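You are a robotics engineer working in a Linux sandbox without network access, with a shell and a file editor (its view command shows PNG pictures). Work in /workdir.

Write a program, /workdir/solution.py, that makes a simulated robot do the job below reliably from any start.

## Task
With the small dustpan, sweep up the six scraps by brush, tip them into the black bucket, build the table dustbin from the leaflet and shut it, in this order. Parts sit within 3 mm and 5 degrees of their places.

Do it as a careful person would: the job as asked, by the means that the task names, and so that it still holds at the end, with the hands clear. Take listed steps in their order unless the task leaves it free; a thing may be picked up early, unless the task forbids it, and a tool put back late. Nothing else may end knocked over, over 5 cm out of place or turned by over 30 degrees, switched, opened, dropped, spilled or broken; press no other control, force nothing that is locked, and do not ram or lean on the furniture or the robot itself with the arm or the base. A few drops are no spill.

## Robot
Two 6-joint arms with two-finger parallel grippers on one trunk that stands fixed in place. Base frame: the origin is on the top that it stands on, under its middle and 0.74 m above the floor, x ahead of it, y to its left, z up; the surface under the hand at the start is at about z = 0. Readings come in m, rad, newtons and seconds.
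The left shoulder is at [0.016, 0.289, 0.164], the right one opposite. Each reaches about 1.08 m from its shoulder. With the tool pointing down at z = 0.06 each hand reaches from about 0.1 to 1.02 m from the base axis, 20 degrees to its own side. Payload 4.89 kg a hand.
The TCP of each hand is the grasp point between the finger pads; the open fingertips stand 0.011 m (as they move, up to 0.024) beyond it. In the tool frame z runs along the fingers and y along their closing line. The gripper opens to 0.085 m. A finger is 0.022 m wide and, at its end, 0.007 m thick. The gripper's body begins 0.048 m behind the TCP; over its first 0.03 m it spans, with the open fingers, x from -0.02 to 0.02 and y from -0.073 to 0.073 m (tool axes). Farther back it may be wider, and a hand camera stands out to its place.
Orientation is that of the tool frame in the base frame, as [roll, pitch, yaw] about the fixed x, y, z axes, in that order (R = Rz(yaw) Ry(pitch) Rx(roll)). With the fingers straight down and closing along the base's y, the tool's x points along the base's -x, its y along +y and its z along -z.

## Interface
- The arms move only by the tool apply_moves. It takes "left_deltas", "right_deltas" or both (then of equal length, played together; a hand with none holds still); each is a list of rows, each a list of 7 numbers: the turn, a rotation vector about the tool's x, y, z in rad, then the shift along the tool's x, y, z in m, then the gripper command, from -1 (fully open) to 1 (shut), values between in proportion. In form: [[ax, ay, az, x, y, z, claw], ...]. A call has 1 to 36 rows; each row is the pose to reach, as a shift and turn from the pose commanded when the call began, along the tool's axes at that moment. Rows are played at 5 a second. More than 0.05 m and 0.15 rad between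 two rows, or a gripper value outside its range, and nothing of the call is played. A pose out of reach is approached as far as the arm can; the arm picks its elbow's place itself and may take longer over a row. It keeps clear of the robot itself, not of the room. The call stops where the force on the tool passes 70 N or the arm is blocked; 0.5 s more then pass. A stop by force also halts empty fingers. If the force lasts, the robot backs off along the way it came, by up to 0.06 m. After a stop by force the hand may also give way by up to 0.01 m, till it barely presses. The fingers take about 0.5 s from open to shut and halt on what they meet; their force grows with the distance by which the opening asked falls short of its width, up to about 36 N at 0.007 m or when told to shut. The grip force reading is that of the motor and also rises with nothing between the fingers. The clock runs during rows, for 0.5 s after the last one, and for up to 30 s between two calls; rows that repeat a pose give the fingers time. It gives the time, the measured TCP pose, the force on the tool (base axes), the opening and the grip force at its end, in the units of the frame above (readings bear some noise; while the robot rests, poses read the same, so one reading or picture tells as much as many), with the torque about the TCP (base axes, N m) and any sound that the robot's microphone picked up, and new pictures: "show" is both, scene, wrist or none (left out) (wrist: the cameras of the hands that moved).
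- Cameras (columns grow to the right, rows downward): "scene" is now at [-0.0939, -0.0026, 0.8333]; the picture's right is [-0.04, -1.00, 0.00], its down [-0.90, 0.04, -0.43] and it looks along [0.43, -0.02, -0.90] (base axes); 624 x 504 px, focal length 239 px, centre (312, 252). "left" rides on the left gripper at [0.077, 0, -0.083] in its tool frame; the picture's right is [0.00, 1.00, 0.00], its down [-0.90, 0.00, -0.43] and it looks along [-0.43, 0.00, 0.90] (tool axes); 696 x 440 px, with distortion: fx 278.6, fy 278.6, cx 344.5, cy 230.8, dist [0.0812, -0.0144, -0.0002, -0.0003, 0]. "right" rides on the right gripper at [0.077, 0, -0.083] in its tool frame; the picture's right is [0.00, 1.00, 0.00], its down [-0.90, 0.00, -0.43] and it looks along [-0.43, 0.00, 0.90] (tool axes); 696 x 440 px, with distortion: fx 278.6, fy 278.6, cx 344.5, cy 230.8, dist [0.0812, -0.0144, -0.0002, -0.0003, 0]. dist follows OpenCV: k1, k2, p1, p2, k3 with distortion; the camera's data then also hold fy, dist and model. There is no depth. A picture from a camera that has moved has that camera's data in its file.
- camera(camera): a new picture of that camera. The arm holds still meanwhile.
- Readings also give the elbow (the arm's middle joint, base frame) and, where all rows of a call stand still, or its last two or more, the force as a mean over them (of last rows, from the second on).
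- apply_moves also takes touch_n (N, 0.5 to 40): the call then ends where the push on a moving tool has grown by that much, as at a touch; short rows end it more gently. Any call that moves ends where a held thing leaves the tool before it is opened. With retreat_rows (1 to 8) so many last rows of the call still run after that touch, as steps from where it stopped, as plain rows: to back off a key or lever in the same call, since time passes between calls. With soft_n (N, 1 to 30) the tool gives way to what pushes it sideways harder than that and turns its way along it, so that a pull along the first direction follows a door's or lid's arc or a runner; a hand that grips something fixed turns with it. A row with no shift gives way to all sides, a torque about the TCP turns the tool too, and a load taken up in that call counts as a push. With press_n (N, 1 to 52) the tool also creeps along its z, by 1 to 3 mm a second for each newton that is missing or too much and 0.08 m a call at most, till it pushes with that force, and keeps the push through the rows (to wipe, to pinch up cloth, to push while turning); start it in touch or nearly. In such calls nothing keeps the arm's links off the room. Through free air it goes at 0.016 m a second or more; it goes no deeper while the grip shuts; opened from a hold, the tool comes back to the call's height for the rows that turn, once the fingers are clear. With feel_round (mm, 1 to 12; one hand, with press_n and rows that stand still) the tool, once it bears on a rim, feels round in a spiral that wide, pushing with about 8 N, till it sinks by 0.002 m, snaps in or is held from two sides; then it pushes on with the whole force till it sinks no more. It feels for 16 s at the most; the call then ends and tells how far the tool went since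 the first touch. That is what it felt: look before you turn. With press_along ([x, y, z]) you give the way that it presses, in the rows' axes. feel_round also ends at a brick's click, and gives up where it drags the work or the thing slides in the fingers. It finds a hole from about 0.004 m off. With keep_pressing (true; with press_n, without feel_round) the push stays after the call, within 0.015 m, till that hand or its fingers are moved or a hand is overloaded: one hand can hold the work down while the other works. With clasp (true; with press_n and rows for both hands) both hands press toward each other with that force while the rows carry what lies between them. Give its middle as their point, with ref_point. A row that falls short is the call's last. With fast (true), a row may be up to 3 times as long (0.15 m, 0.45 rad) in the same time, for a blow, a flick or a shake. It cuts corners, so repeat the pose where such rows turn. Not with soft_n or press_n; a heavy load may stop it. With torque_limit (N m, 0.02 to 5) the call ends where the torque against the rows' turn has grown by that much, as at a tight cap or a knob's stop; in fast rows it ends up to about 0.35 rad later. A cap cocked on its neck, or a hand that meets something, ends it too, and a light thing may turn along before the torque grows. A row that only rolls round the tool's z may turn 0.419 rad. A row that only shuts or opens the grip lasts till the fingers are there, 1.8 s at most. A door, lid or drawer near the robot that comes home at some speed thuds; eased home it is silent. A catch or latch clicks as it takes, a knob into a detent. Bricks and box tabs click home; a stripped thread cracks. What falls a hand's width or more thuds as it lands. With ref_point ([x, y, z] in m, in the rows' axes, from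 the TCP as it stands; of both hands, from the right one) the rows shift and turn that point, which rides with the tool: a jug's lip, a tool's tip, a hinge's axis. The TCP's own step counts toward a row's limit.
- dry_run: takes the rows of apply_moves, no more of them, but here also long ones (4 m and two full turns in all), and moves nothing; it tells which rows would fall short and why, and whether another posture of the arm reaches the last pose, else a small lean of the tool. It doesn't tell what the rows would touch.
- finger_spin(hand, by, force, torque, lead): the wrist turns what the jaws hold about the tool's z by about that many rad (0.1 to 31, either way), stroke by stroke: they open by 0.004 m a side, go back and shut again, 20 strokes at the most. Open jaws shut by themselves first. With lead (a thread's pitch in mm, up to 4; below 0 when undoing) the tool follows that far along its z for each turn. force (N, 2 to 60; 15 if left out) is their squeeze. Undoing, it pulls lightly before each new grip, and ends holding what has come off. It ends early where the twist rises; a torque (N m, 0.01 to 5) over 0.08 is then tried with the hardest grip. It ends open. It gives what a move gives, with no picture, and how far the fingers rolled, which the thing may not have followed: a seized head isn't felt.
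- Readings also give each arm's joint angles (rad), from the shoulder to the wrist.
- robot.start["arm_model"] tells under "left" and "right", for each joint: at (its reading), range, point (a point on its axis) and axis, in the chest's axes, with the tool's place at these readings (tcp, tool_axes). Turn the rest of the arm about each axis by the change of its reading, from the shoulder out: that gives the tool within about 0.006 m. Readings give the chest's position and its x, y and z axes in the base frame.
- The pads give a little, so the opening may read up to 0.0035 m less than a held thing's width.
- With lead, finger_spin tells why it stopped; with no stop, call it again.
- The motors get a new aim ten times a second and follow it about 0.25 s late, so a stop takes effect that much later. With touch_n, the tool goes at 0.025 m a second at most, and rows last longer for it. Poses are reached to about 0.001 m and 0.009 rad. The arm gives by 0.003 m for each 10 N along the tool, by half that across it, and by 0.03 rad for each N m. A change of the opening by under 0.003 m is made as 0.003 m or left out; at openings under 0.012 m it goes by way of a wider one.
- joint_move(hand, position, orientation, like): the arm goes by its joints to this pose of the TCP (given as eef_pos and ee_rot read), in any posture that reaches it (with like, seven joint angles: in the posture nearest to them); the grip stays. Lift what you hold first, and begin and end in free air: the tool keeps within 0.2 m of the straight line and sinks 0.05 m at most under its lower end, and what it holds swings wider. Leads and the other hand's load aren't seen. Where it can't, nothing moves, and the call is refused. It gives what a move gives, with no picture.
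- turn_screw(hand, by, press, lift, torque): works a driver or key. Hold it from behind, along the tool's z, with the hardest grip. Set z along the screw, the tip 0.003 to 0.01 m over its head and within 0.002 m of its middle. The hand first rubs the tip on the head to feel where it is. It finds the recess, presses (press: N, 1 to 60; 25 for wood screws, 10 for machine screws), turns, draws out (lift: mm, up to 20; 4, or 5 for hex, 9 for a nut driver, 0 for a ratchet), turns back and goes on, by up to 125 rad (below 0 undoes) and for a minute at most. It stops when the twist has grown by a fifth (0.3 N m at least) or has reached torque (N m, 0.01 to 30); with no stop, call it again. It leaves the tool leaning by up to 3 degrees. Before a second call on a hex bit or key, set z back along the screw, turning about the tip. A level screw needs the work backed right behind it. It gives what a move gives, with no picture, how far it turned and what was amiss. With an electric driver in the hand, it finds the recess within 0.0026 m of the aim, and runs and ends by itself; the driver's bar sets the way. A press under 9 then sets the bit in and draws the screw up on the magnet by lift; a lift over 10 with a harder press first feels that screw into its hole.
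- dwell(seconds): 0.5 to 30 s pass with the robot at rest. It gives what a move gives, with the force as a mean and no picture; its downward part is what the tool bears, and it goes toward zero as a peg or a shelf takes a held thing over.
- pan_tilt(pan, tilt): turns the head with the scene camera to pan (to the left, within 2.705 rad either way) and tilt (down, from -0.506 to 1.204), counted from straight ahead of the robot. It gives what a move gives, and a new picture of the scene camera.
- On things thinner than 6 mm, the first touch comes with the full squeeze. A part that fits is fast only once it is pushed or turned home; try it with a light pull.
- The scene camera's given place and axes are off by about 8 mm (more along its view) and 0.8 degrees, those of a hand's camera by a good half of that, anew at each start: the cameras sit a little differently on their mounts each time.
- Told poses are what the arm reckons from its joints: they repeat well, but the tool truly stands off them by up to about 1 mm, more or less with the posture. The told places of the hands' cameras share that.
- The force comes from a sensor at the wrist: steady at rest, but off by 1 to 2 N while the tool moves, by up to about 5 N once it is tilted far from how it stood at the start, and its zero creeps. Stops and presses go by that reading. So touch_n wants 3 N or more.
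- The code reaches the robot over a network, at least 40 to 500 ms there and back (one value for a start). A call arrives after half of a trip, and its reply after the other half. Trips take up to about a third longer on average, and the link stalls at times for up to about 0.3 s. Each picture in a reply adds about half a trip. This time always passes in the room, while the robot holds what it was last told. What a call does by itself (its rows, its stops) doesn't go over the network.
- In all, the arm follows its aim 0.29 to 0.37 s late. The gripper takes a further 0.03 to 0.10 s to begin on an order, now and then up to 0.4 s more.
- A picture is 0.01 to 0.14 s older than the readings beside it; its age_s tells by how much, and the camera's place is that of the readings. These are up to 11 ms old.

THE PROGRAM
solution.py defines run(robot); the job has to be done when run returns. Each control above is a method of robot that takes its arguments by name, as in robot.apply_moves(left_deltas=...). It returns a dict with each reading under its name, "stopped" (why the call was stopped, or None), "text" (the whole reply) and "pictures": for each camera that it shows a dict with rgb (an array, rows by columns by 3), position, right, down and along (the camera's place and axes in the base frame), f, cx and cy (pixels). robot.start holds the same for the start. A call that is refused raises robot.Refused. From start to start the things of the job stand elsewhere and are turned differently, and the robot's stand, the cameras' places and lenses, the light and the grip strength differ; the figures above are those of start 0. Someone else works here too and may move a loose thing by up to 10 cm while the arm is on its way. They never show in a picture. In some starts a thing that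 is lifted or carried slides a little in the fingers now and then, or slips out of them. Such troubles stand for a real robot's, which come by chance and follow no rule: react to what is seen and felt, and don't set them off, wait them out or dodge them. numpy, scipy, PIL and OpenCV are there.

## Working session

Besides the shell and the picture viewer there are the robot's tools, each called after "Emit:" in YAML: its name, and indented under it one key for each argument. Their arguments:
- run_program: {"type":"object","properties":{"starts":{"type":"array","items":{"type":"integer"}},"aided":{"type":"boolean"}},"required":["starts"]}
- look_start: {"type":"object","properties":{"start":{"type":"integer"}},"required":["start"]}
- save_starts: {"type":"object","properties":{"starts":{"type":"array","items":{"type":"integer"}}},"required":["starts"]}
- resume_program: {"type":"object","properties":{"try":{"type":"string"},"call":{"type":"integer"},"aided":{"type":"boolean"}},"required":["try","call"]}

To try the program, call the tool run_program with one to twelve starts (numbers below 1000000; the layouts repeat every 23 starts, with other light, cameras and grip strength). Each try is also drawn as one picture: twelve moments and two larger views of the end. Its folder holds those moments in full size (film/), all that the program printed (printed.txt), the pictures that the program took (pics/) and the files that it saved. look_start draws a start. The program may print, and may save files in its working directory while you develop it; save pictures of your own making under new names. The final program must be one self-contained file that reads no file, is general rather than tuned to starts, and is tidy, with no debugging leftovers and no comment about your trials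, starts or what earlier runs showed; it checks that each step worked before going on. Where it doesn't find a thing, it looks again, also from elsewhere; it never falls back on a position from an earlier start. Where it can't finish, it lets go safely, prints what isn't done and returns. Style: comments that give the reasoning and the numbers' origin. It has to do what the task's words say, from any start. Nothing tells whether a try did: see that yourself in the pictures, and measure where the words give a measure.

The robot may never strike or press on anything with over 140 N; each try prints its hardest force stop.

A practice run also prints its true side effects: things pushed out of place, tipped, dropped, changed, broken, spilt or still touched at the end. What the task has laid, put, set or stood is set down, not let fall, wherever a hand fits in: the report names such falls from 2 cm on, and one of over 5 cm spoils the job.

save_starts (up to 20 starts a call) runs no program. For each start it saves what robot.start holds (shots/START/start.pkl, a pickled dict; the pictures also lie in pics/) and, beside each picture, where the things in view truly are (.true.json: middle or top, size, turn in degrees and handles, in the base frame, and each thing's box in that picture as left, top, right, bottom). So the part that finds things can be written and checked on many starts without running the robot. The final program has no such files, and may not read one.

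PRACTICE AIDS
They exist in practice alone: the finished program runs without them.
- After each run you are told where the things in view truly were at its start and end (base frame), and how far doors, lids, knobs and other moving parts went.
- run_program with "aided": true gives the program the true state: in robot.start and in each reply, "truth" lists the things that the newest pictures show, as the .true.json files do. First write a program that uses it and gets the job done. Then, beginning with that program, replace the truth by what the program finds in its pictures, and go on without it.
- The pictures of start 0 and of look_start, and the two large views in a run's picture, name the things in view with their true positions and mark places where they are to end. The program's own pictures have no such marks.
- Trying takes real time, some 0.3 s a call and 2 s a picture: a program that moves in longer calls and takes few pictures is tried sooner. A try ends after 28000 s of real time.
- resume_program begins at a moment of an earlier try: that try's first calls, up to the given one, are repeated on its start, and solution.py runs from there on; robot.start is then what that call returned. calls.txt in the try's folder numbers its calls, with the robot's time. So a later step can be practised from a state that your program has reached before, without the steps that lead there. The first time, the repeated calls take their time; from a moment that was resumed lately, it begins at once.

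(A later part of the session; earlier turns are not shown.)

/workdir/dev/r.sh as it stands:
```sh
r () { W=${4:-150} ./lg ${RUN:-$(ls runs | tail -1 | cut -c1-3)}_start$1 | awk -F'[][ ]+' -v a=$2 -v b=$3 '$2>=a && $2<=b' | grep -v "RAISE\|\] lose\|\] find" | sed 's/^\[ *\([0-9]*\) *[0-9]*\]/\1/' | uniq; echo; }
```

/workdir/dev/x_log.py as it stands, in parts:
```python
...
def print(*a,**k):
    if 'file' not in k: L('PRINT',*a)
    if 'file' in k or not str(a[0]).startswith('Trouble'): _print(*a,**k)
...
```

```bash
cd /workdir; . dev/r.sh; r 0 700 742 140 | grep -v "DRY" | cut -c1-125 | awk 'NR<22'; r 8 738 760 140 | grep -v "DRY"| cut -c1-125; r 10 990 1010 140 | grep -v "DRY"| cut -c1-125
```

```text
701 fu collar pic127 0.46/542 d[ 0.5 -0.7 0. ] 0.1deg (494.1 412.3 -0.0 y39 t0.0) | T [-0. 2. -0.] y39.0 t0
705 fu collar pic128 0.47/346 d[ 0.9 -1.4 -1.3] 1.6deg (495.0 410.4 -1.8 y38 t1.8) | T [0. 2. 3.] y37.0 t0
707 hold collar pic129 0.71/271 0.71/271 d[-0. 0.3 -0. ] r[ 0. -0. -0.] (494.8 410.0 23.0 y38 t1.7) | T [1. 2. 2.] y37.0 t0
707 put left to(240.4 -0.9 141.0 y-89 t0.0) plinth hoop
715 hold collar pic130 0.61/271 0.64/271 d[-1.2 -0.4 -0.7] r[ 0.3 0.3 -0.1] (241.1 -2.1 187.7 y-89 t0.8) | T [-0. -1. 2.] y-9
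715 fu hoop pic130 0.48/59 d[ 2.2 -0.2 0. ] 0.3deg (243.4 -0.5 149.2 y-91 t1.0) | T [-2. -1. 1.] y-90.0 t0
715 sight 0.44/278 0.44/230 0.48/59 d[ 0.5 -0.2] 0.0deg | T [0. 0. 0.] y91.0 t0
718 feel left True left [ 0. 0.2 -4.8] F [0. 0. 2.]
720 hold collar pic131 0.61/271 0.62/271 d[-1. -0.6 -0.6] r[ 0.4 0.1 -0.1] (242.7 -0.7 186.6 y-91 t0.2) | T [ 0. -1. 2.] y-92
720 fu hoop pic131 0.59/63 d[0.4 0.1 0. ] 0.2deg (243.0 -0.7 149.2 y-91 t1.0) | T [-2. -0. 1.] y-90.0 t0
720 sight 0.46/284 0.47/283 0.59/63 d[ 2. -0.7] 0.8deg | T [-1. 1. 0.] y91.0 t0
723 feel left True left [-0.2 -0.3 -3.8] F [0. 1. 1.]
725 hold collar pic132 0.60/271 0.64/271 d[-1.1 -0.1 -0.9] r[ 0.5 0.1 -0.2] (244.2 0.0 186.7 y-91 t0.3) | T [-0. -1. 2.] y-92
725 fu hoop pic132 0.63/63 d[ 0.5 -0.5 0. ] 0.5deg (243.0 -1.2 149.2 y-91 t1.0) | T [-2. 0. 1.] y-90.0 t0
725 sight 0.47/297 0.48/294 0.63/63 d[ 1.9 -0.6] 0.9deg | T [-1. 0. 0.] y91.0 t0
728 feel left True left [ 0.1 0.2 -4.5] F [0. 1. 2.]
730 hold collar pic133 0.59/271 0.62/271 d[-0.9 -0.5 -0.9] r[ 0.7 0.2 -0.1] (241.7 -1.5 187.2 y-91 t0.2) | T [ 0. -1. 3.] y-9
730 fu hoop pic133 0.58/59 d[ 0.3 -0.6 0. ] 0.4deg (243.0 -1.4 149.2 y-91 t1.0) | T [-2. 0. 1.] y-90.0 t0
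730 sight 0.50/286 0.50/285 0.58/59 d[ 2. -0.7] 0.7deg | T [-1. 1. 0.] y91.0 t0
733 feel left True left [ 0.5 0.3 -3.8] F [-0. 0. 2.]
735 hold collar pic134 0.62/271 0.62/271 d[-1.1 -0.5 -1.1] r[ 0.7 -0. -0. ] (242.3 0.2 187.3 y-91 t0.2) | T [-0. -0. 3.] y-92
738 hold collar pic142 0.58/271 0.59/271 d[-0.2 -0.8 -0.6] r[ 0.5 -0.1 0.1] (205.1 -49.2 186.5 y-55 t0.2) | T [-1. -1. 3.] y-
738 fu hoop pic142 0.64/62 d[1.3 0.9 0. ] 0.2deg (205.0 -48.9 149.6 y-55 t0.5) | T [-1. -1. 0.] y-55.0 t0
738 sight 0.45/240 0.45/241 0.64/62 d[0.8 0.4] 0.1deg | T [-1. -1. -0.] y125.0 t0
743 feel left True left [ 0.3 0.1 -12.1] F [-1. 0. 1.]
744 feel left True left [ 0.3 0.1 -12.1] F [-1. 0. 1.]
746 hold collar pic143 0.58/271 0.59/271 d[-0.1 -0.4 -1.2] r[ 1. -0.9 -0.1] (202.7 -47.2 187.8 y-55 t0.9) | T [-1. -1. 3.] y-
746 fu hoop pic143 0.66/61 d[0.7 0.9 0. ] 1.3deg (204.0 -48.9 149.6 y-56 t0.5) | T [-1. -1. 0.] y-56.0 t0
746 sight 0.46/266 0.48/225 0.66/61 d[0.5 0.4] 0.1deg | T [ 0. -1. -0.] y125.0 t0
751 feel left True left [ 0.4 -0.2 -11.2] F [-2. 0. 1.]
752 feel left True left [ 0.2 -0.3 -10.9] F [-0. 0. 0.]
754 hold collar pic144 0.57/271 0.58/271 d[-0.3 -0.6 -1.8] r[ 1.5 -1.2 -0.2] (204.1 -47.1 187.4 y-55 t0.3) | T [-0. -1. 4.] y
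754 fu hoop pic144 0.57/60 d[0.7 1.8 0. ] 1.0deg (204.5 -48.3 149.6 y-56 t0.5) | T [-2. -2. 0.] y-56.0 t0
754 sight 0.43/229 0.46/234 0.57/60 d[0.9 0.1] 0.2deg | T [-0. -1. -0.] y124.0 t0
759 feel left True left [ -0.1 -0.5 -11.7] F [-1. 1. 0.]
760 feel left True left [ 0.5 -0.2 -11.5] F [-0. -0. 1.]

991 fu hook pic184 0.48/179 d[-1.9 1. 0. ] 2.3deg (392.6 -26.3 0.0 y124 t0.0) | T [ 1. -1. 0.] y-54.0 t0
995 fu hook pic185 0.53/148 d[ 0.5 1.1 -0. ] 1.6deg (393.0 -25.1 -0.2 y124 t1.3) | T [ 0. -2. 0.] y-55.0 t0
997 hold hook pic186 0.53/133 0.41/133 d[-0.1 -0.1 -0.1] r[-0.1 0.2 0. ] (393.1 -25.6 25.5 y124 t1.5) | T [ 0. -2. 0.] y-55.0
997 put left to(202.5 4.4 147.5 y88 t0.0) plinth
1003 hold hook pic187 0.43/133 0.48/133 d[ 0.3 -0. 0.2] r[-0.1 0.3 0.1] (202.5 5.0 185.3 y88 t0.5) | T [-1. -2. -2.] y-92.0 t
1003 sight 0.35/464 0.35/464 d[-1.1 0.9] 0.0deg | T [ 1. -0. 0.] y88.0 t0
1006 feel left True left [ 0.6 -0.2 -18.5] F [ 1. -0. 3.]
1008 hold hook pic188 0.41/133 0.48/133 d[ 0.5 -0.1 0.5] r[-0.2 -0.9 0.1] (200.9 5.4 185.6 y88 t1.1) | T [-1. -2. -1.] y-92.0
1008 sight 0.36/464 0.36/464 d[-1. 0.8] 0.2deg | T [ 1. -0. 0.] y88.0 t0
```

```bash
cd /workdir; cat > dev/taps.py <<'EOF'
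import glob,re,sys,collections
R=collections.defaultdict(list)
for f in sorted(glob.glob('/workdir/runs/%s_start*/log.txt'%sys.argv[1])):
    cur=None; s=f.split('start')[1].split('/')[0]
    for l in open(f):
        l=l[12:].strip()
        if l.startswith('seat '): name=l.split()[1]
        if l.startswith('put ') and 'plinth' in l: cur=0; aim=False
        elif cur is not None:
            if l.startswith('sight'): aim=True
            if l.startswith('feel') and aim: cur+=1; aim=False
            if l.startswith('sits') or l.startswith('PRINT'):
                R[name].append(f"{cur}"+('' if l.startswith('sits True') else f'F{s}' if l.startswith('sits') else f'X{s}' if 'go down' in l else f'd{s}')); cur=None
for k,v in R.items(): print(k,*v)
EOF
python3 dev/taps.py 055; . dev/r.sh; r 7 1000 1020 140 | grep -v "DRY"| cut -c1-125;  r 7 545 558 140 | grep -v "DRY"| cut -c1-125
```

```text
roll 1 1 1 1 1 1 1 1 1 1 1 1 1 1 1 1
pod 1 1 1 3 1 1 1 1
shell 1 1 1 1 1 1 1 1
bucket 1 0d1 1 1 1 1 1 1 1
hoop 4 1 2 5X2 0d2 1F2 0d6 1 1 0d9 1
collar 5X0 1 1 3 1 5X8 4 1
hook 1 0d1 1 5X10 1 1 1 1
comb 1 2 2 1 2 1
label 1 0d1 1 1 2F7 2F7 1 1 1
1000 feel right True left [ -0.6 -0.2 -15.6] F [-0. 0. 1.]
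1002 hold label pic183 0.55/78 0.60/78 d[-0.3 -0. -0.3] r[ 0.1 0.2 -0. ] (170.2 -107.6 185.9 y-160 t0.1) | T [-0. 0. 0.] y-69
1002 sight 0.32/427 0.32/430 d[0.5 0.2] 0.3deg | T [-0. 0. 0.] y110.0 t0
1005 feel right True left [-0.2 -0. -3.1] F [-1. 1. 2.]
1018 fu plinth pic186 0.34/2163 d[ 0.2 -0.1 0. ] 0.8deg (240.9 -82.4 0.0 y-71 t0.0) | T [2. 1. 0.] y110.0 t0
1018 fu label pic186 0.54/318 d[1.4 0.3 1.9] 8.7deg (168.8 -106.5 147.8 y-158 t7.9) | T [ 1. -0. -1.] y-70.0 t0
1018 sits False [-1.5 0.2 1.9]
1018 PRINT Trouble: the label does not sit in its place.
1018 pick label <right w42 c0.39 at[ 7. 0. 27.] lean0>

546 fu plinth pic106 0.46/1746 d[-0.8 0.5 0. ] 0.2deg (238.7 -80.6 0.0 y-70 t0.0) | T [ 0. -0. 0.] y110.0 t0
546 fu roll pic106 0.52/413 d[-0. -0.6 1. ] 4.2deg (225.4 -46.2 13.0 y-69 t4.1) | T [ 0. 0. -1.] y110.0 t0
546 sits True [ 0.6 -0.2 1. ]
546 ==== 4 lay the pod in (real 1145s)
546 seat pod 0.01
546 pick pod <left w28 c0.79 at[ 0. 0. 36.] lean0>
552 fu pod pic107 0.65/86 d[-0.5 0.7 0. ] 0.2deg (460.2 136.0 -0.0 y1 t0.0) | T [-0. -1. 0.] y164.0 t0
557 PRINT Trouble: the fingers did not close as they should on the pod.
```

```bash
cd /workdir; ls; wc -l src/*.py; ls runs 2>/dev/null | tail -5; cat dev/r.sh; cat dev/cfg.json
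```

```text
build.py
dev
layouts.py
lg
pics
plotlay.py
runs
shots
solution.py
src
src_048
start0
   118 src/10_geometry.py
   153 src/20_body.py
   106 src/30_rig.py
   113 src/40_shapes.py
    62 src/41_parts.py
   254 src/50_sight.py
    43 src/52_calibration.py
   219 src/54_search.py
    86 src/56_grasps.py
   195 src/60_mover.py
   183 src/62_watcher.py
   469 src/64_handler.py
   292 src/70_sweep.py
   249 src/80_build.py
    25 src/90_run.py
  2567 total
055_start5
055_start6
055_start7
055_start8
055_start9
r () { W=${4:-150} ./lg ${RUN:-$(ls runs | tail -1 | cut -c1-3)}_start$1 | awk -F'[][ ]+' -v a=$2 -v b=$3 '$2>=a && $2<=b' | grep -v "RAISE\|\] lose\|\] find" | sed 's/^\[ *\([0-9]*\) *[0-9]*\]/\1/' | uniq; echo; }
{}
```

```bash
cd /workdir; cat src/64_handler.py
```

```text
# ---------------------------------------------------------------------------------------
# Taking things up and putting them down.
# ---------------------------------------------------------------------------------------

# The poses that a thing is to go through, whether it is let go at the last one, and a cost.
Track = collections.namedtuple("Track", "poses lets_go cost")
Way = collections.namedtuple("Way", "cost hand grasp track")
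BACK = 0.07          # from how far a hand comes along its fingers, and looks first
LETTING_GO = 0.007   # by how much the fingers open to let go
HOVER = 0.025        # how far over its seat's rim a thing waits while the hand looks
DETOUR = 2.0         # the cost of setting a thing down on the way, to take it anew
# A held thing as it was last made sure of: its pose in the tool frame, its traced edges, and which way was down.
Seen = collections.namedtuple("Seen", "hold trace down")
# Doubts about a held thing, along and about the tool's axes: as it is gripped, and while it stays so.
GRIPPED, STILL = (0.001, 0.0005, 0.0002, 0.02, 0.02, 0.005), (0.0003, 0.0005, 0.0003, 0.02, 0.02, 0.005)
# A thing that slides goes some 4 mm downward; a large one droops as well. With z pointing down:
# how far to suppose it gone, and the doubt about that.
SLID, DROOPED = (0.003, (0.0005, 0.0005, 0.002, 0.04, 0.03, 0.02)), (0.0015, (0.001, 0.0007, 0.003, 0.05, 0.06, 0.02))
# After a miss a thing is tried a little aside: first along the tool's x, where a picture errs most.
ASIDE = np.array([(0, 0), (1.3, 0), (-1.3, 0), (0, 1.3), (0, -1.3)]) * MM


def lowering(goal, entry=0.0, cost=0.0):
    """The track straight down to a goal, for a thing that meets its seat this far above it."""
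    return Track([shift(z=height) @ goal for height in (entry + HOVER, entry / 2 + 0.008, 0)], True, cost)


class Handler(Watcher):
    """Chooses hand and grasp for each purpose. Where none will do, it first clears away what
    is in the way, or sets the thing down elsewhere to take it anew."""

    def __init__(self, robot):
        super().__init__(robot)
        self.reserved = {}      # places that must stay free, as lists of twins of things
        self.grasp = {hand: None for hand in HANDS}
        self.seen = {hand: None for hand in HANDS}
        self.origin = {hand: None for hand in HANDS}      # where a hand's load was taken from
        self.homes = {}         # where the tools stood before the robot took them

    def costs(self, thing, hand, grasps, track, coming=False):
        """What it costs to hold a thing by each of these grasps along a track; infinite where
        the robot has no room. A hand that is coming is opened wider than one that lets go."""
        if not grasps:
            return np.zeros(0)
        poses, widths, openings = (np.array(column) for column in list(zip(*grasps))[:3])
        trials = [(pose, 0, widths) for pose in track.poses]
        if track.lets_go:
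            trials = [(track.poses[-1], back, openings if coming else widths + LETTING_GO)
                      for back in (0, 0.012, 0.035, BACK)] + trials
        least, alive, things = np.full(len(grasps), 0.005), np.arange(len(grasps)), self.others(thing)
        for pose, back, _ in trials:
            alive = alive[joints(hand, pose @ poses[alive] @ shift(z=-back))[1] > 0] if len(alive) else alive
        for pose, back, gaps in trials:
            if len(alive):
                tools = pose @ poses[alive] @ shift(z=-back)
                # The low shoulder must also keep off the thing itself.
                centres, radii = arm_balls(hand, tools, joints(hand, tools)[0])
                own = distance_to([thing.twin(pose)], centres[:, LOWER_ARM], 0.09) - radii[LOWER_ARM] - 0.015
                slack = np.minimum(self.slack(hand, tools, gaps[alive], things, WORK).min(1), own.min(1))
                least[alive] = np.minimum(least[alive], slack)
                alive = alive[slack > 0]
        tools = track.poses[-1] @ poses[alive]
        costs = np.full(len(grasps), np.inf)
        costs[alive] = (track.cost + 0.8 * lean_of(tools) ** 2 + 80 * (0.005 - least[alive])
                        + norm(tools[:, :3, 3] - SHOULDER * MIRROR[hand]) ** 2)
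        return costs

    def holds(self, thing, tracks, coming=False):
        """For each empty hand, the grasps that suit one of the tracks."""
        found = {}
        for hand in HANDS:
            grasps = [] if self.load[hand] else grasps_of(thing.name)
            costs = np.min([self.costs(thing, hand, grasps, track, coming) for track in tracks], 0)
            found[hand] = [grasps[i] for i in np.flatnonzero(np.isfinite(costs))]
        return found

    def ways(self, thing, tracks, whim=0.0):
        """The ways to take a thing from where it is along one of the tracks, the best first.
        With a whim, chance has a say, so that a way that failed is not tried over and over."""
        ways = []
        for hand, grasps in self.holds(thing, [lowering(thing.pose)], coming=True).items():
            taking = self.costs(thing, hand, grasps, lowering(thing.pose), coming=True) + [grasp.cost for grasp in grasps]
            for track in tracks if grasps else ():
                costs = taking + self.costs(thing, hand, grasps, track) + whim * RANDOM.random(len(grasps))
                ways += [Way(costs[i], hand, grasps[i], track) for i in np.argsort(costs)[:3] if np.isfinite(costs[i])]
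        return sorted(ways, key=lambda way: way.cost)

    def has_room(self, thing, hand, grasp, track):
        """Whether the other arm can keep out of the way while a hand takes a thing along a track."""
        load = apply(inverse(thing.pose @ grasp.pose), thing.points())
        busy = thinned(figure(hand, np.array(track.poses) @ grasp.pose, grasp.opening, load))
        return not self.in_the_way(OTHER[hand], busy) or bool(self.parkings(OTHER[hand], busy))

    def best_way(self, thing, tracks, whim=0.0):
        """The best way for which there is room, and a route from the thing to the track; or None."""
        here = lowering(thing.pose)
        for way in self.ways(thing, tracks, whim)[:8]:
            _, hand, grasp, track = way
            if self.has_room(thing, hand, grasp, track) and self.has_room(thing, hand, grasp, here) and self.route(
                    hand, here.poses[0] @ grasp.pose, track.poses[0] @ grasp.pose, grasp.width, self.others(thing),
                    apply(inverse(thing.pose @ grasp.pose), thing.points())):
                return way
        return None

    def effort(self, thing, tracks):
        """The cost of taking a thing along one of the tracks, if need be after a detour."""
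        if way := self.best_way(thing, tracks):
            return way.cost
        for hand, track in itertools.product(HANDS, tracks):
            costs = self.costs(thing, hand, grasps_of(thing.name), track)
            if np.isfinite(costs.min()) and self.has_room(thing, hand, grasps_of(thing.name)[costs.argmin()], track):
                return 1 + DETOUR + costs.min()
        return np.inf

    @contextlib.contextmanager
    def supposing(self, moved=(), gone=()):
        """For planning: some things stand at other poses for the time being, and some are gone."""
        things, poses = self.things, [(thing, thing.pose.copy()) for thing, _ in moved]
        self.things = self.others(*gone)
        try:
            for thing, pose in moved:
                thing.put(pose)
            yield
        finally:
            self.things = things
            for thing, pose in poses:
                thing.put(pose)

    def blockers(self, thing, test):
        """The fewest loose things that have to go for a test to succeed; none, if that would not help."""
        found = sorted((other for other in self.others(thing) if other.loose), key=lambda other: -other.shape.radius)
        for other in [None] + found:
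            fewer = [blocker for blocker in found if blocker is not other]
            with self.supposing(gone=fewer):
                if test():
                    found = fewer
                elif other is None:
                    return []
        return found

    def free_places(self, thing, rests=None, near=None, count=8):
        """Poses, the best first, in which a thing would stand well clear of the others and of the
        places kept free: so many for each of its rests and eight headings."""
        cell, near = 0.01, thing.middle() if near is None else near
        spots = np.moveaxis(np.mgrid[-0.1:0.8:cell, -0.75:0.75:cell, 0:1][..., 0], 0, -1)
        room = np.minimum(-outside(*(np.abs(apply(inverse(self.table.pose), spots)[..., :2]) - (0.38, 0.62)).transpose(2, 0, 1)),
                          from_feet(spots) - 0.06)
        for other in self.in_sight(thing) + [twin for twins in self.reserved.values() for twin in twins]:
            # A hand needs more room beside a tall thing.
            room = np.minimum(room, other.room(spots) - 0.2 * min(other.shape.high[2], 0.15))
        # Close to an arm's base, only the other arm can reach a thing.
        remote = norm(spots - near) + 3 * np.maximum(0.2 - from_feet(spots), 0)
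        places, reach = [], math.ceil(thing.shape.radius / cell) + 1
        for rest, eighth in itertools.product(rests or [self.attitude(thing)], range(-3, 5)):
            turned = turn(z=yaw_of(thing.pose @ inverse(rest)) + eighth * math.pi / 4) @ rest
            outline = np.rint(apply(turned, thing.shape.skin)[:, 1::-1] / cell).astype("i4") + reach
            covered = cv2.fillConvexPoly(np.zeros((2 * reach + 1,) * 2, "u1"), cv2.convexHull(outline), 1)
            spare = ndimage.minimum_filter(room, footprint=covered, mode="constant")
            cost = np.where(spare > 0.008, remote + 8 * np.maximum(0.05 - spare, 0) + 0.01 * abs(eighth), np.inf)
            for _ in range(count):
                best = np.unravel_index(cost.argmin(), cost.shape)
                if np.isfinite(cost[best]):
                    places.append((cost[best], shift(*spots[best]) @ turned))
                    cost[norm(spots - spots[best]) < 0.07] = np.inf
        return [pose for _, pose in sorted(places, key=lambda place: place[0])]

    def attitude(self, thing):
        """The thing's attitude of rest that is nearest to how it lies or hangs."""
        return max(KINDS[thing.name].rests, key=lambda rest: rest[2, :3] @ thing.pose[2, :3])

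    def stage(self, thing, tracks, starts, ends, hops=3):
        """Where to set a thing down with one of the first grasps, to take it along the tracks with one
        of the second. Failing that, places from which it can be brought to such a place."""
        found, onward = [], []
        for pose in self.free_places(thing, KINDS[thing.name].rests, near=np.array([0.33, 0.3 * thing.middle()[1], 0]), count=5):
            track = lowering(pose)
            taking = min(self.costs(thing, hand, ends[hand], track, True).min(initial=np.inf) for hand in HANDS)
            if np.isfinite(taking):
                onward.append(track._replace(cost=taking))
                putting = min(self.costs(thing, hand, starts[hand], track).min(initial=np.inf) for hand in HANDS)
                if np.isfinite(putting):
                    found.append(track._replace(cost=putting + taking + norm(pose[:2, 3] - thing.pose[:2, 3])))
            if len(found) >= 16:
                break

        def leading_on(stages, count):
            def leads_on(stage):
                with self.supposing([(thing, stage.poses[-1])]):
                    return self.best_way(thing, tracks)
            return list(itertools.islice(filter(leads_on, stages), count))

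        if stages := leading_on(sorted(found, key=lambda stage: stage.cost), 4):
            return stages
        # The three best places in each attitude stand for all of them.
        attitudes = collections.defaultdict(list)
        for stage in sorted(onward, key=lambda stage: stage.cost) if hops > 1 else ():
            attitudes[tuple(stage.poses[-1][2, :3].round(1))].append(stage)
        onward = [stage for stages in attitudes.values() for stage in leading_on(stages[:8], 3)]
        return onward and self.stage(thing, onward, starts, self.holds(thing, onward), hops - 1)

    def take(self, thing, tracks, whim=0.0, depth=0):
        """Picks a thing up in a way that suits one of the tracks, and returns that way."""
        for _ in range(5):
            self.catch_up()
            if thing.name in TENONS and thing not in self.inspected:
                self.inspect(thing)
            if way := self.best_way(thing, tracks, whim):
                self.pick(thing, way)
                return way
            if depth > 2:
                break
            here = [lowering(thing.pose)]
            starts, ends = self.holds(thing, here, coming=True), self.holds(thing, tracks)
            if any(starts.values()) and any(ends.values()) and (stages := self.stage(thing, tracks, starts, ends)):
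                self.bring(thing, stages, depth=3)
                continue
            blockers = self.blockers(thing, lambda: self.best_way(thing, tracks))
            if not any(starts.values()):
                blockers = blockers or self.blockers(thing, lambda: any(self.holds(thing, here, True).values()))
            if not blockers:
                break
            self.reserved[thing] = [thing.twin(track.poses[-1]) for track in here + tracks[:1]]
            try:
                for blocker in blockers:
                    self.put_aside(blocker, depth + 1)
            finally:
                del self.reserved[thing]
        raise NoWay(f"no hand can take the {thing.name} as it is needed")

    def pick(self, thing, way):
        """Looks at the thing from just before it, and then grips and lifts it."""
        hand, grasp = way.hand, way.grasp
        self.travel(hand, thing.pose @ grasp.pose @ shift(z=-BACK), then=[thing.pose @ grasp.pose])
        self.grip(hand, grasp.opening)
        for _ in range(3):
            before = thing.pose.copy()
            if not self.follow_up(thing, [self.look(hand)], ON_TABLE):
                self.lose(thing)
                raise Trouble(f"the {thing.name} is not where it was")
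            tool = thing.pose @ grasp.pose
            if self.slack(hand, line(tool @ shift(z=-BACK), tool, 0.01), grasp.opening, self.others(thing), WORK).min() < -0.003:
                raise Trouble(f"the {thing.name} lies too near another thing for this grasp")
            if apart(before @ grasp.pose, tool)[0] < 0.003 and apart(before, thing.pose)[1] < 0.05:
                break
            self.glide(hand, tool @ shift(z=-BACK))
        self.glide(hand, tool @ shift(z=-0.04))
        touched = self.feel(hand, tool)
        if touched and apart(self.pose(hand), tool)[0] > 0.002:
            self.give_up_grip(hand, thing, grasp, "the fingers met something on their way to")
        # The pads give, so that the opening reads up to 3.5 mm less than the width.
        if not max(grasp.width - 0.0045, grasp.width / 3) < self.grip(hand, 0) < grasp.width + 0.003:
            self.give_up_grip(hand, thing, grasp, "the fingers did not close as they should on")
        # Closing centres the thing between the pads; across that it stays where it was.
        offset = (inverse(self.pose(hand)) @ tool)[:3, 3] * (1, 0, 1)
        if thing.name in ("pan", "brush") and thing not in self.homes:
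            self.homes[thing] = thing.pose.copy()
            self.reserved[thing.name] = [thing.twin()]
        self.load[hand], self.hold[hand] = thing, shift(*offset) @ inverse(grasp.pose)
        self.grasp[hand], self.origin[hand] = grasp, thing.pose.copy()
        self.note_load(hand, self.look(hand))
        self.glide(hand, shift(z=0.025) @ self.pose(hand), 0.15)
        self.check_load(hand, self.look(hand))

    def give_up_grip(self, hand, thing, grasp, reason):
        self.grip(hand, grasp.opening)
        self.glide(hand, self.pose(hand) @ shift(z=-BACK), 0.2)
        self.lose(thing)
        raise Trouble(f"{reason} the {thing.name}")

    def gripping(self, hand):
        return self.gap(hand) > max(self.grasp[hand].width - 0.0045, self.grasp[hand].width / 3)

    def pads(self, hand):
        """The frame between the pads, about which a held thing turns."""
        return self.pose(hand) @ shift(z=tip_reach(self.gap(hand)) - 0.006)

    def note_load(self, hand, view):
        """Sees how a thing sits that is gripped but still stands, so that its height is known. One
        picture tells the distance of a small thing only to some 2 mm, but a change much more finely."""
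        thing, tool = self.load[hand], self.pose(hand)
        thing.put(tool @ self.hold[hand])
        if self.follow_up(thing, [view], GRIPPED, self.pads(hand)):
            self.hold[hand] = inverse(tool) @ thing.pose
        self.seen[hand] = Seen(self.hold[hand], traced(thing, view, self.in_sight()), -tool[2, :3])

    def check_load(self, hand, view):
        """Compares a held thing with how it was seen before. That it has slid is believed only
        if that suits the picture clearly better."""
        thing, tool, seen = self.load[hand], self.pose(hand), self.seen[hand]
        if not self.gripping(hand):
            raise Trouble(f"the {thing.name} has slipped out of the fingers")
        if len(seen.trace[0]) < 15:      # too little of it shows
            return
        down = -tool[2, :3]
        frame = self.pads(hand) @ turn(y=math.atan2(*(down + seen.down)[::2]))
        drop, doubt = DROOPED if thing.shape.radius > 0.05 else SLID
        fits = []
        for drop, doubt in ((0, STILL), (drop, np.add(doubt, (0.0005 * norm(down - seen.down), 0, 0, 0, 0, 0)))):
            thing.put(shift(*drop * frame[:3, 2]) @ tool @ seen.hold)
            fits.append((fit(thing, [view], (), doubt, frame, trace=seen.trace)[0], inverse(tool) @ thing.pose))
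        slid = fits[1][0] > fits[0][0] + 0.13
        share, hold = fits[int(slid)]
        if share >= THERE:
            self.hold[hand] = hold
        thing.put(tool @ self.hold[hand])
        if share < THERE:
            raise Trouble(f"the {thing.name} is not seen in the fingers as it was gripped")
        if slid:
            self.seen[hand] = Seen(hold, seen.trace, down)

    def sight(self, view, base, guide):
        """The pose of the bin as a picture has it, and the motion from its axis to that of the guide,
        which may be off-centre. Each fit starts anew from the pose that several pictures gave; that the
        bin has been shoved is believed only if that suits the picture clearly better."""
        fits = []
        for doubt in (ON_BIN, ON_TABLE):
            with self.supposing([(base, base.pose)]):
                fits.append((*fit(base, [view], self.in_sight(), doubt), base.pose.copy()))
        (share, count, pose), (other_share, other_count, shoved) = fits
        if other_share * min(other_count, count) > (share + 0.12) * count:
            share, pose = other_share, shoved
            base.put(shoved)
        if share < THERE:
            self.lose(base)
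            raise Trouble("the bin is not where it was")
        if not guide:
            return pose, np.eye(4)
        with self.supposing([(base, pose), (guide, pose @ inverse(base.pose) @ guide.pose)]):
            self.follow_up(guide, [view], (0.001, 0.001, 0, 0, 0, 0.015))
            return pose, flat(*guide.pose[:2, 3], wrap(yaw_of(guide.pose) - yaw_of(pose), math.pi)) @ shift(*-pose[:2, 3])

    def aim(self, hand, poses, base, guide):
        """Holds the thing at the first of its poses, which count from the base if there is one, by
        pictures that show both. Returns where those poses lie, and the motion to the guide's axis."""
        thing, site, aside = self.load[hand], np.eye(4), np.eye(4)
        for _ in range(3):
            view = self.look(hand)
            self.check_load(hand, view)
            if base:
                site, aside = self.sight(view, base, guide)
            distance, angle = apart(thing.pose, aside @ site @ poses[0])
            if distance < 0.003 and angle < 0.04:
                break
            self.glide(hand, aside @ site @ poses[0] @ inverse(self.hold[hand]))
        return site @ poses, aside

    def put(self, hand, track, base=None, guide=None):
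        """Lowers the held thing along a track and lets go once it rests. With a base, the track is
        one on it, and the guide is a loose part of the base over which the thing has to go first."""
        thing, poses = self.load[hand], (inverse(base.pose) if base else np.eye(4)) @ np.array(track.poses)
        self.travel(hand, track.poses[0] @ inverse(self.hold[hand]), then=[track.poses[-1] @ inverse(self.hold[hand])])
        # A roll has its least play, 1 mm, along the fingers' closing line.
        for x, y in ASIDE[:, ::-1] if thing.name == "roll" else ASIDE:
            (top, *_, goal), aside = self.aim(hand, poses, base, guide)
            rim, beside = shift(z=-HOVER) @ top, shift(*apply(turn(z=yaw_of(self.pose(hand) @ DOWN)), (x, y, 0)))
            way = [shift(z=0.006) @ aside @ rim] + [shift(z=-0.004) @ aside @ rim, shift(z=-0.006) @ rim] * bool(guide)
            tools = beside @ np.array(way + [shift(z=-0.004) @ goal, shift(z=-0.01) @ goal]) @ inverse(self.hold[hand])
            self.glide(hand, tools[0], 0.2)
            if base:      # a second, short move takes out what the first one missed
                self.glide(hand, tools[0], 0.2)
            touched = any(self.feel(hand, tool, 0.002) for tool in tools[1:])
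            seated = goal[2, 3] + (min(0.004, (rim - goal)[2, 3] - 0.002) if base else 0.006)
            if seated < thing.pose[2, 3] < rim[2, 3] - 0.002:      # it has glanced off the rim
                touched = any(self.feel(hand, tool, 0.002) for tool in tools[-2:])
            if touched and thing.pose[2, 3] < seated:
                self.let_go(hand, goal)
                return
            self.glide(hand, shift(z=top[2, 3] - thing.pose[2, 3]) @ self.pose(hand), 0.2)
        raise Trouble(f"the {thing.name} does not go down into its place")

    def let_go(self, hand, goal):
        thing, self.load[hand] = self.load[hand], None
        # Fingers that bear on something would drag it as they open.
        self.play(hand, [shift(z=0.0005) @ self.pose(hand)])
        self.grip(hand, self.grasp[hand].width + LETTING_GO)
        self.follow(hand, np.array([self.pose(hand) @ shift(z=-back) for back in (0.015, BACK)]), 0.25)
        thing.put(goal)

    def bring(self, thing, tracks, depth=0):
        """Takes a thing to a place on the table, and sees that it stands there."""
        def once(whim):
            way = self.take(thing, tracks, whim, depth)
            self.put(way.hand, way.track)
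            if not self.follow_up(thing, [self.look(way.hand)], ON_TABLE):
                self.lose(thing)
                raise Trouble(f"the {thing.name} did not stay where it was put")
        self.persist(once)

    def put_aside(self, thing, depth=0):
        places = [pose for pose in self.free_places(thing, count=6) if apart(pose, thing.pose)[0] > 0.05]
        if not places:
            raise NoWay(f"there is no free place for the {thing.name}")
        self.bring(thing, [lowering(pose, cost=i / 40) for i, pose in enumerate(places[:32])], depth)

    def persist(self, step, tries=5):
        """Repeats a step until it works, emptying the hands in between."""
        for attempt in range(tries):
            try:
                return step(0.25 * attempt)
            except Trouble as trouble:
                print(f"Trouble: {trouble}.")
                self.empty_hands()
                if attempt == tries - 1 or isinstance(trouble, NoWay) and attempt > 0:
                    raise

    def empty_hands(self):
        """Sets down what the hands hold; what they have lost is to be looked for."""
        for hand in HANDS:
            thing = self.load[hand]
            if thing and self.gripping(hand):
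                self.set_down(hand)
            if thing:
                self.load[hand] = None
                thing.put(flat(*thing.middle()[:2], yaw_of(thing.pose)) @ self.attitude(thing))
                self.lose(thing)

    def set_down(self, hand):
        """Lowers the held thing onto the table, if it can be where it was taken from."""
        thing, grasp = self.load[hand], self.grasp[hand]._replace(pose=inverse(self.hold[hand]))
        origin = self.origin[hand]
        on_table = apply(origin, thing.shape.skin)[:, 2].min() < 0.003
        for pose in [origin] * int(on_table) + self.free_places(thing, count=20):
            track = lowering(pose)
            if np.isfinite(self.costs(thing, hand, [grasp], track)[0]):
                with contextlib.suppress(NoWay):
                    self.travel(hand, track.poses[0] @ grasp.pose, then=[pose @ grasp.pose])
                    self.feel(hand, shift(z=-0.01) @ pose @ grasp.pose, 0.002)
                    return self.let_go(hand, pose)
        raise Stuck(f"there is no place to set the {thing.name} down")

    def put_back(self, tool):
        """Returns a tool to where it stood, if need be by way of another grasp."""
        tracks = [lowering(self.homes[tool] @ turn(z=yaw), cost=abs(yaw)) for yaw in (0, -0.2, 0.2)]
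        for hand in HANDS:
            if self.load[hand] is tool:
                if np.isfinite(self.costs(tool, hand, [self.grasp[hand]], tracks[0])[0]):
                    self.put(hand, tracks[0])
                    if not self.follow_up(tool, [self.look(hand)], ON_TABLE):
                        self.lose(tool)
                self.empty_hands()
        if tool in self.missing or not self.at_home(tool):
            self.bring(tool, tracks)

    def stow(self, tool):
        """A tool that cannot go back to its place just now can still do so at the end."""
        try:
            self.put_back(tool)
        except Trouble as trouble:
            print(f"Trouble: {trouble}.")
            self.empty_hands()

    def at_home(self, tool):
        """The task allows 5 cm and 30 degrees; half of that counts here."""
        return same_place(tool.name, tool.pose, self.homes[tool], 0.025, 15 * DEG)

    def tidy_up(self):
        for tool in self.homes:
            if not self.at_home(tool):
                self.put_back(tool)

    def stand_clear(self):
        """Ends with empty hands, well away from the work."""
        with contextlib.suppress(Trouble, Stuck):
            self.empty_hands()
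        for hand in HANDS:
            with contextlib.suppress(Trouble):
                self.travel(hand, WAITING[hand])
```

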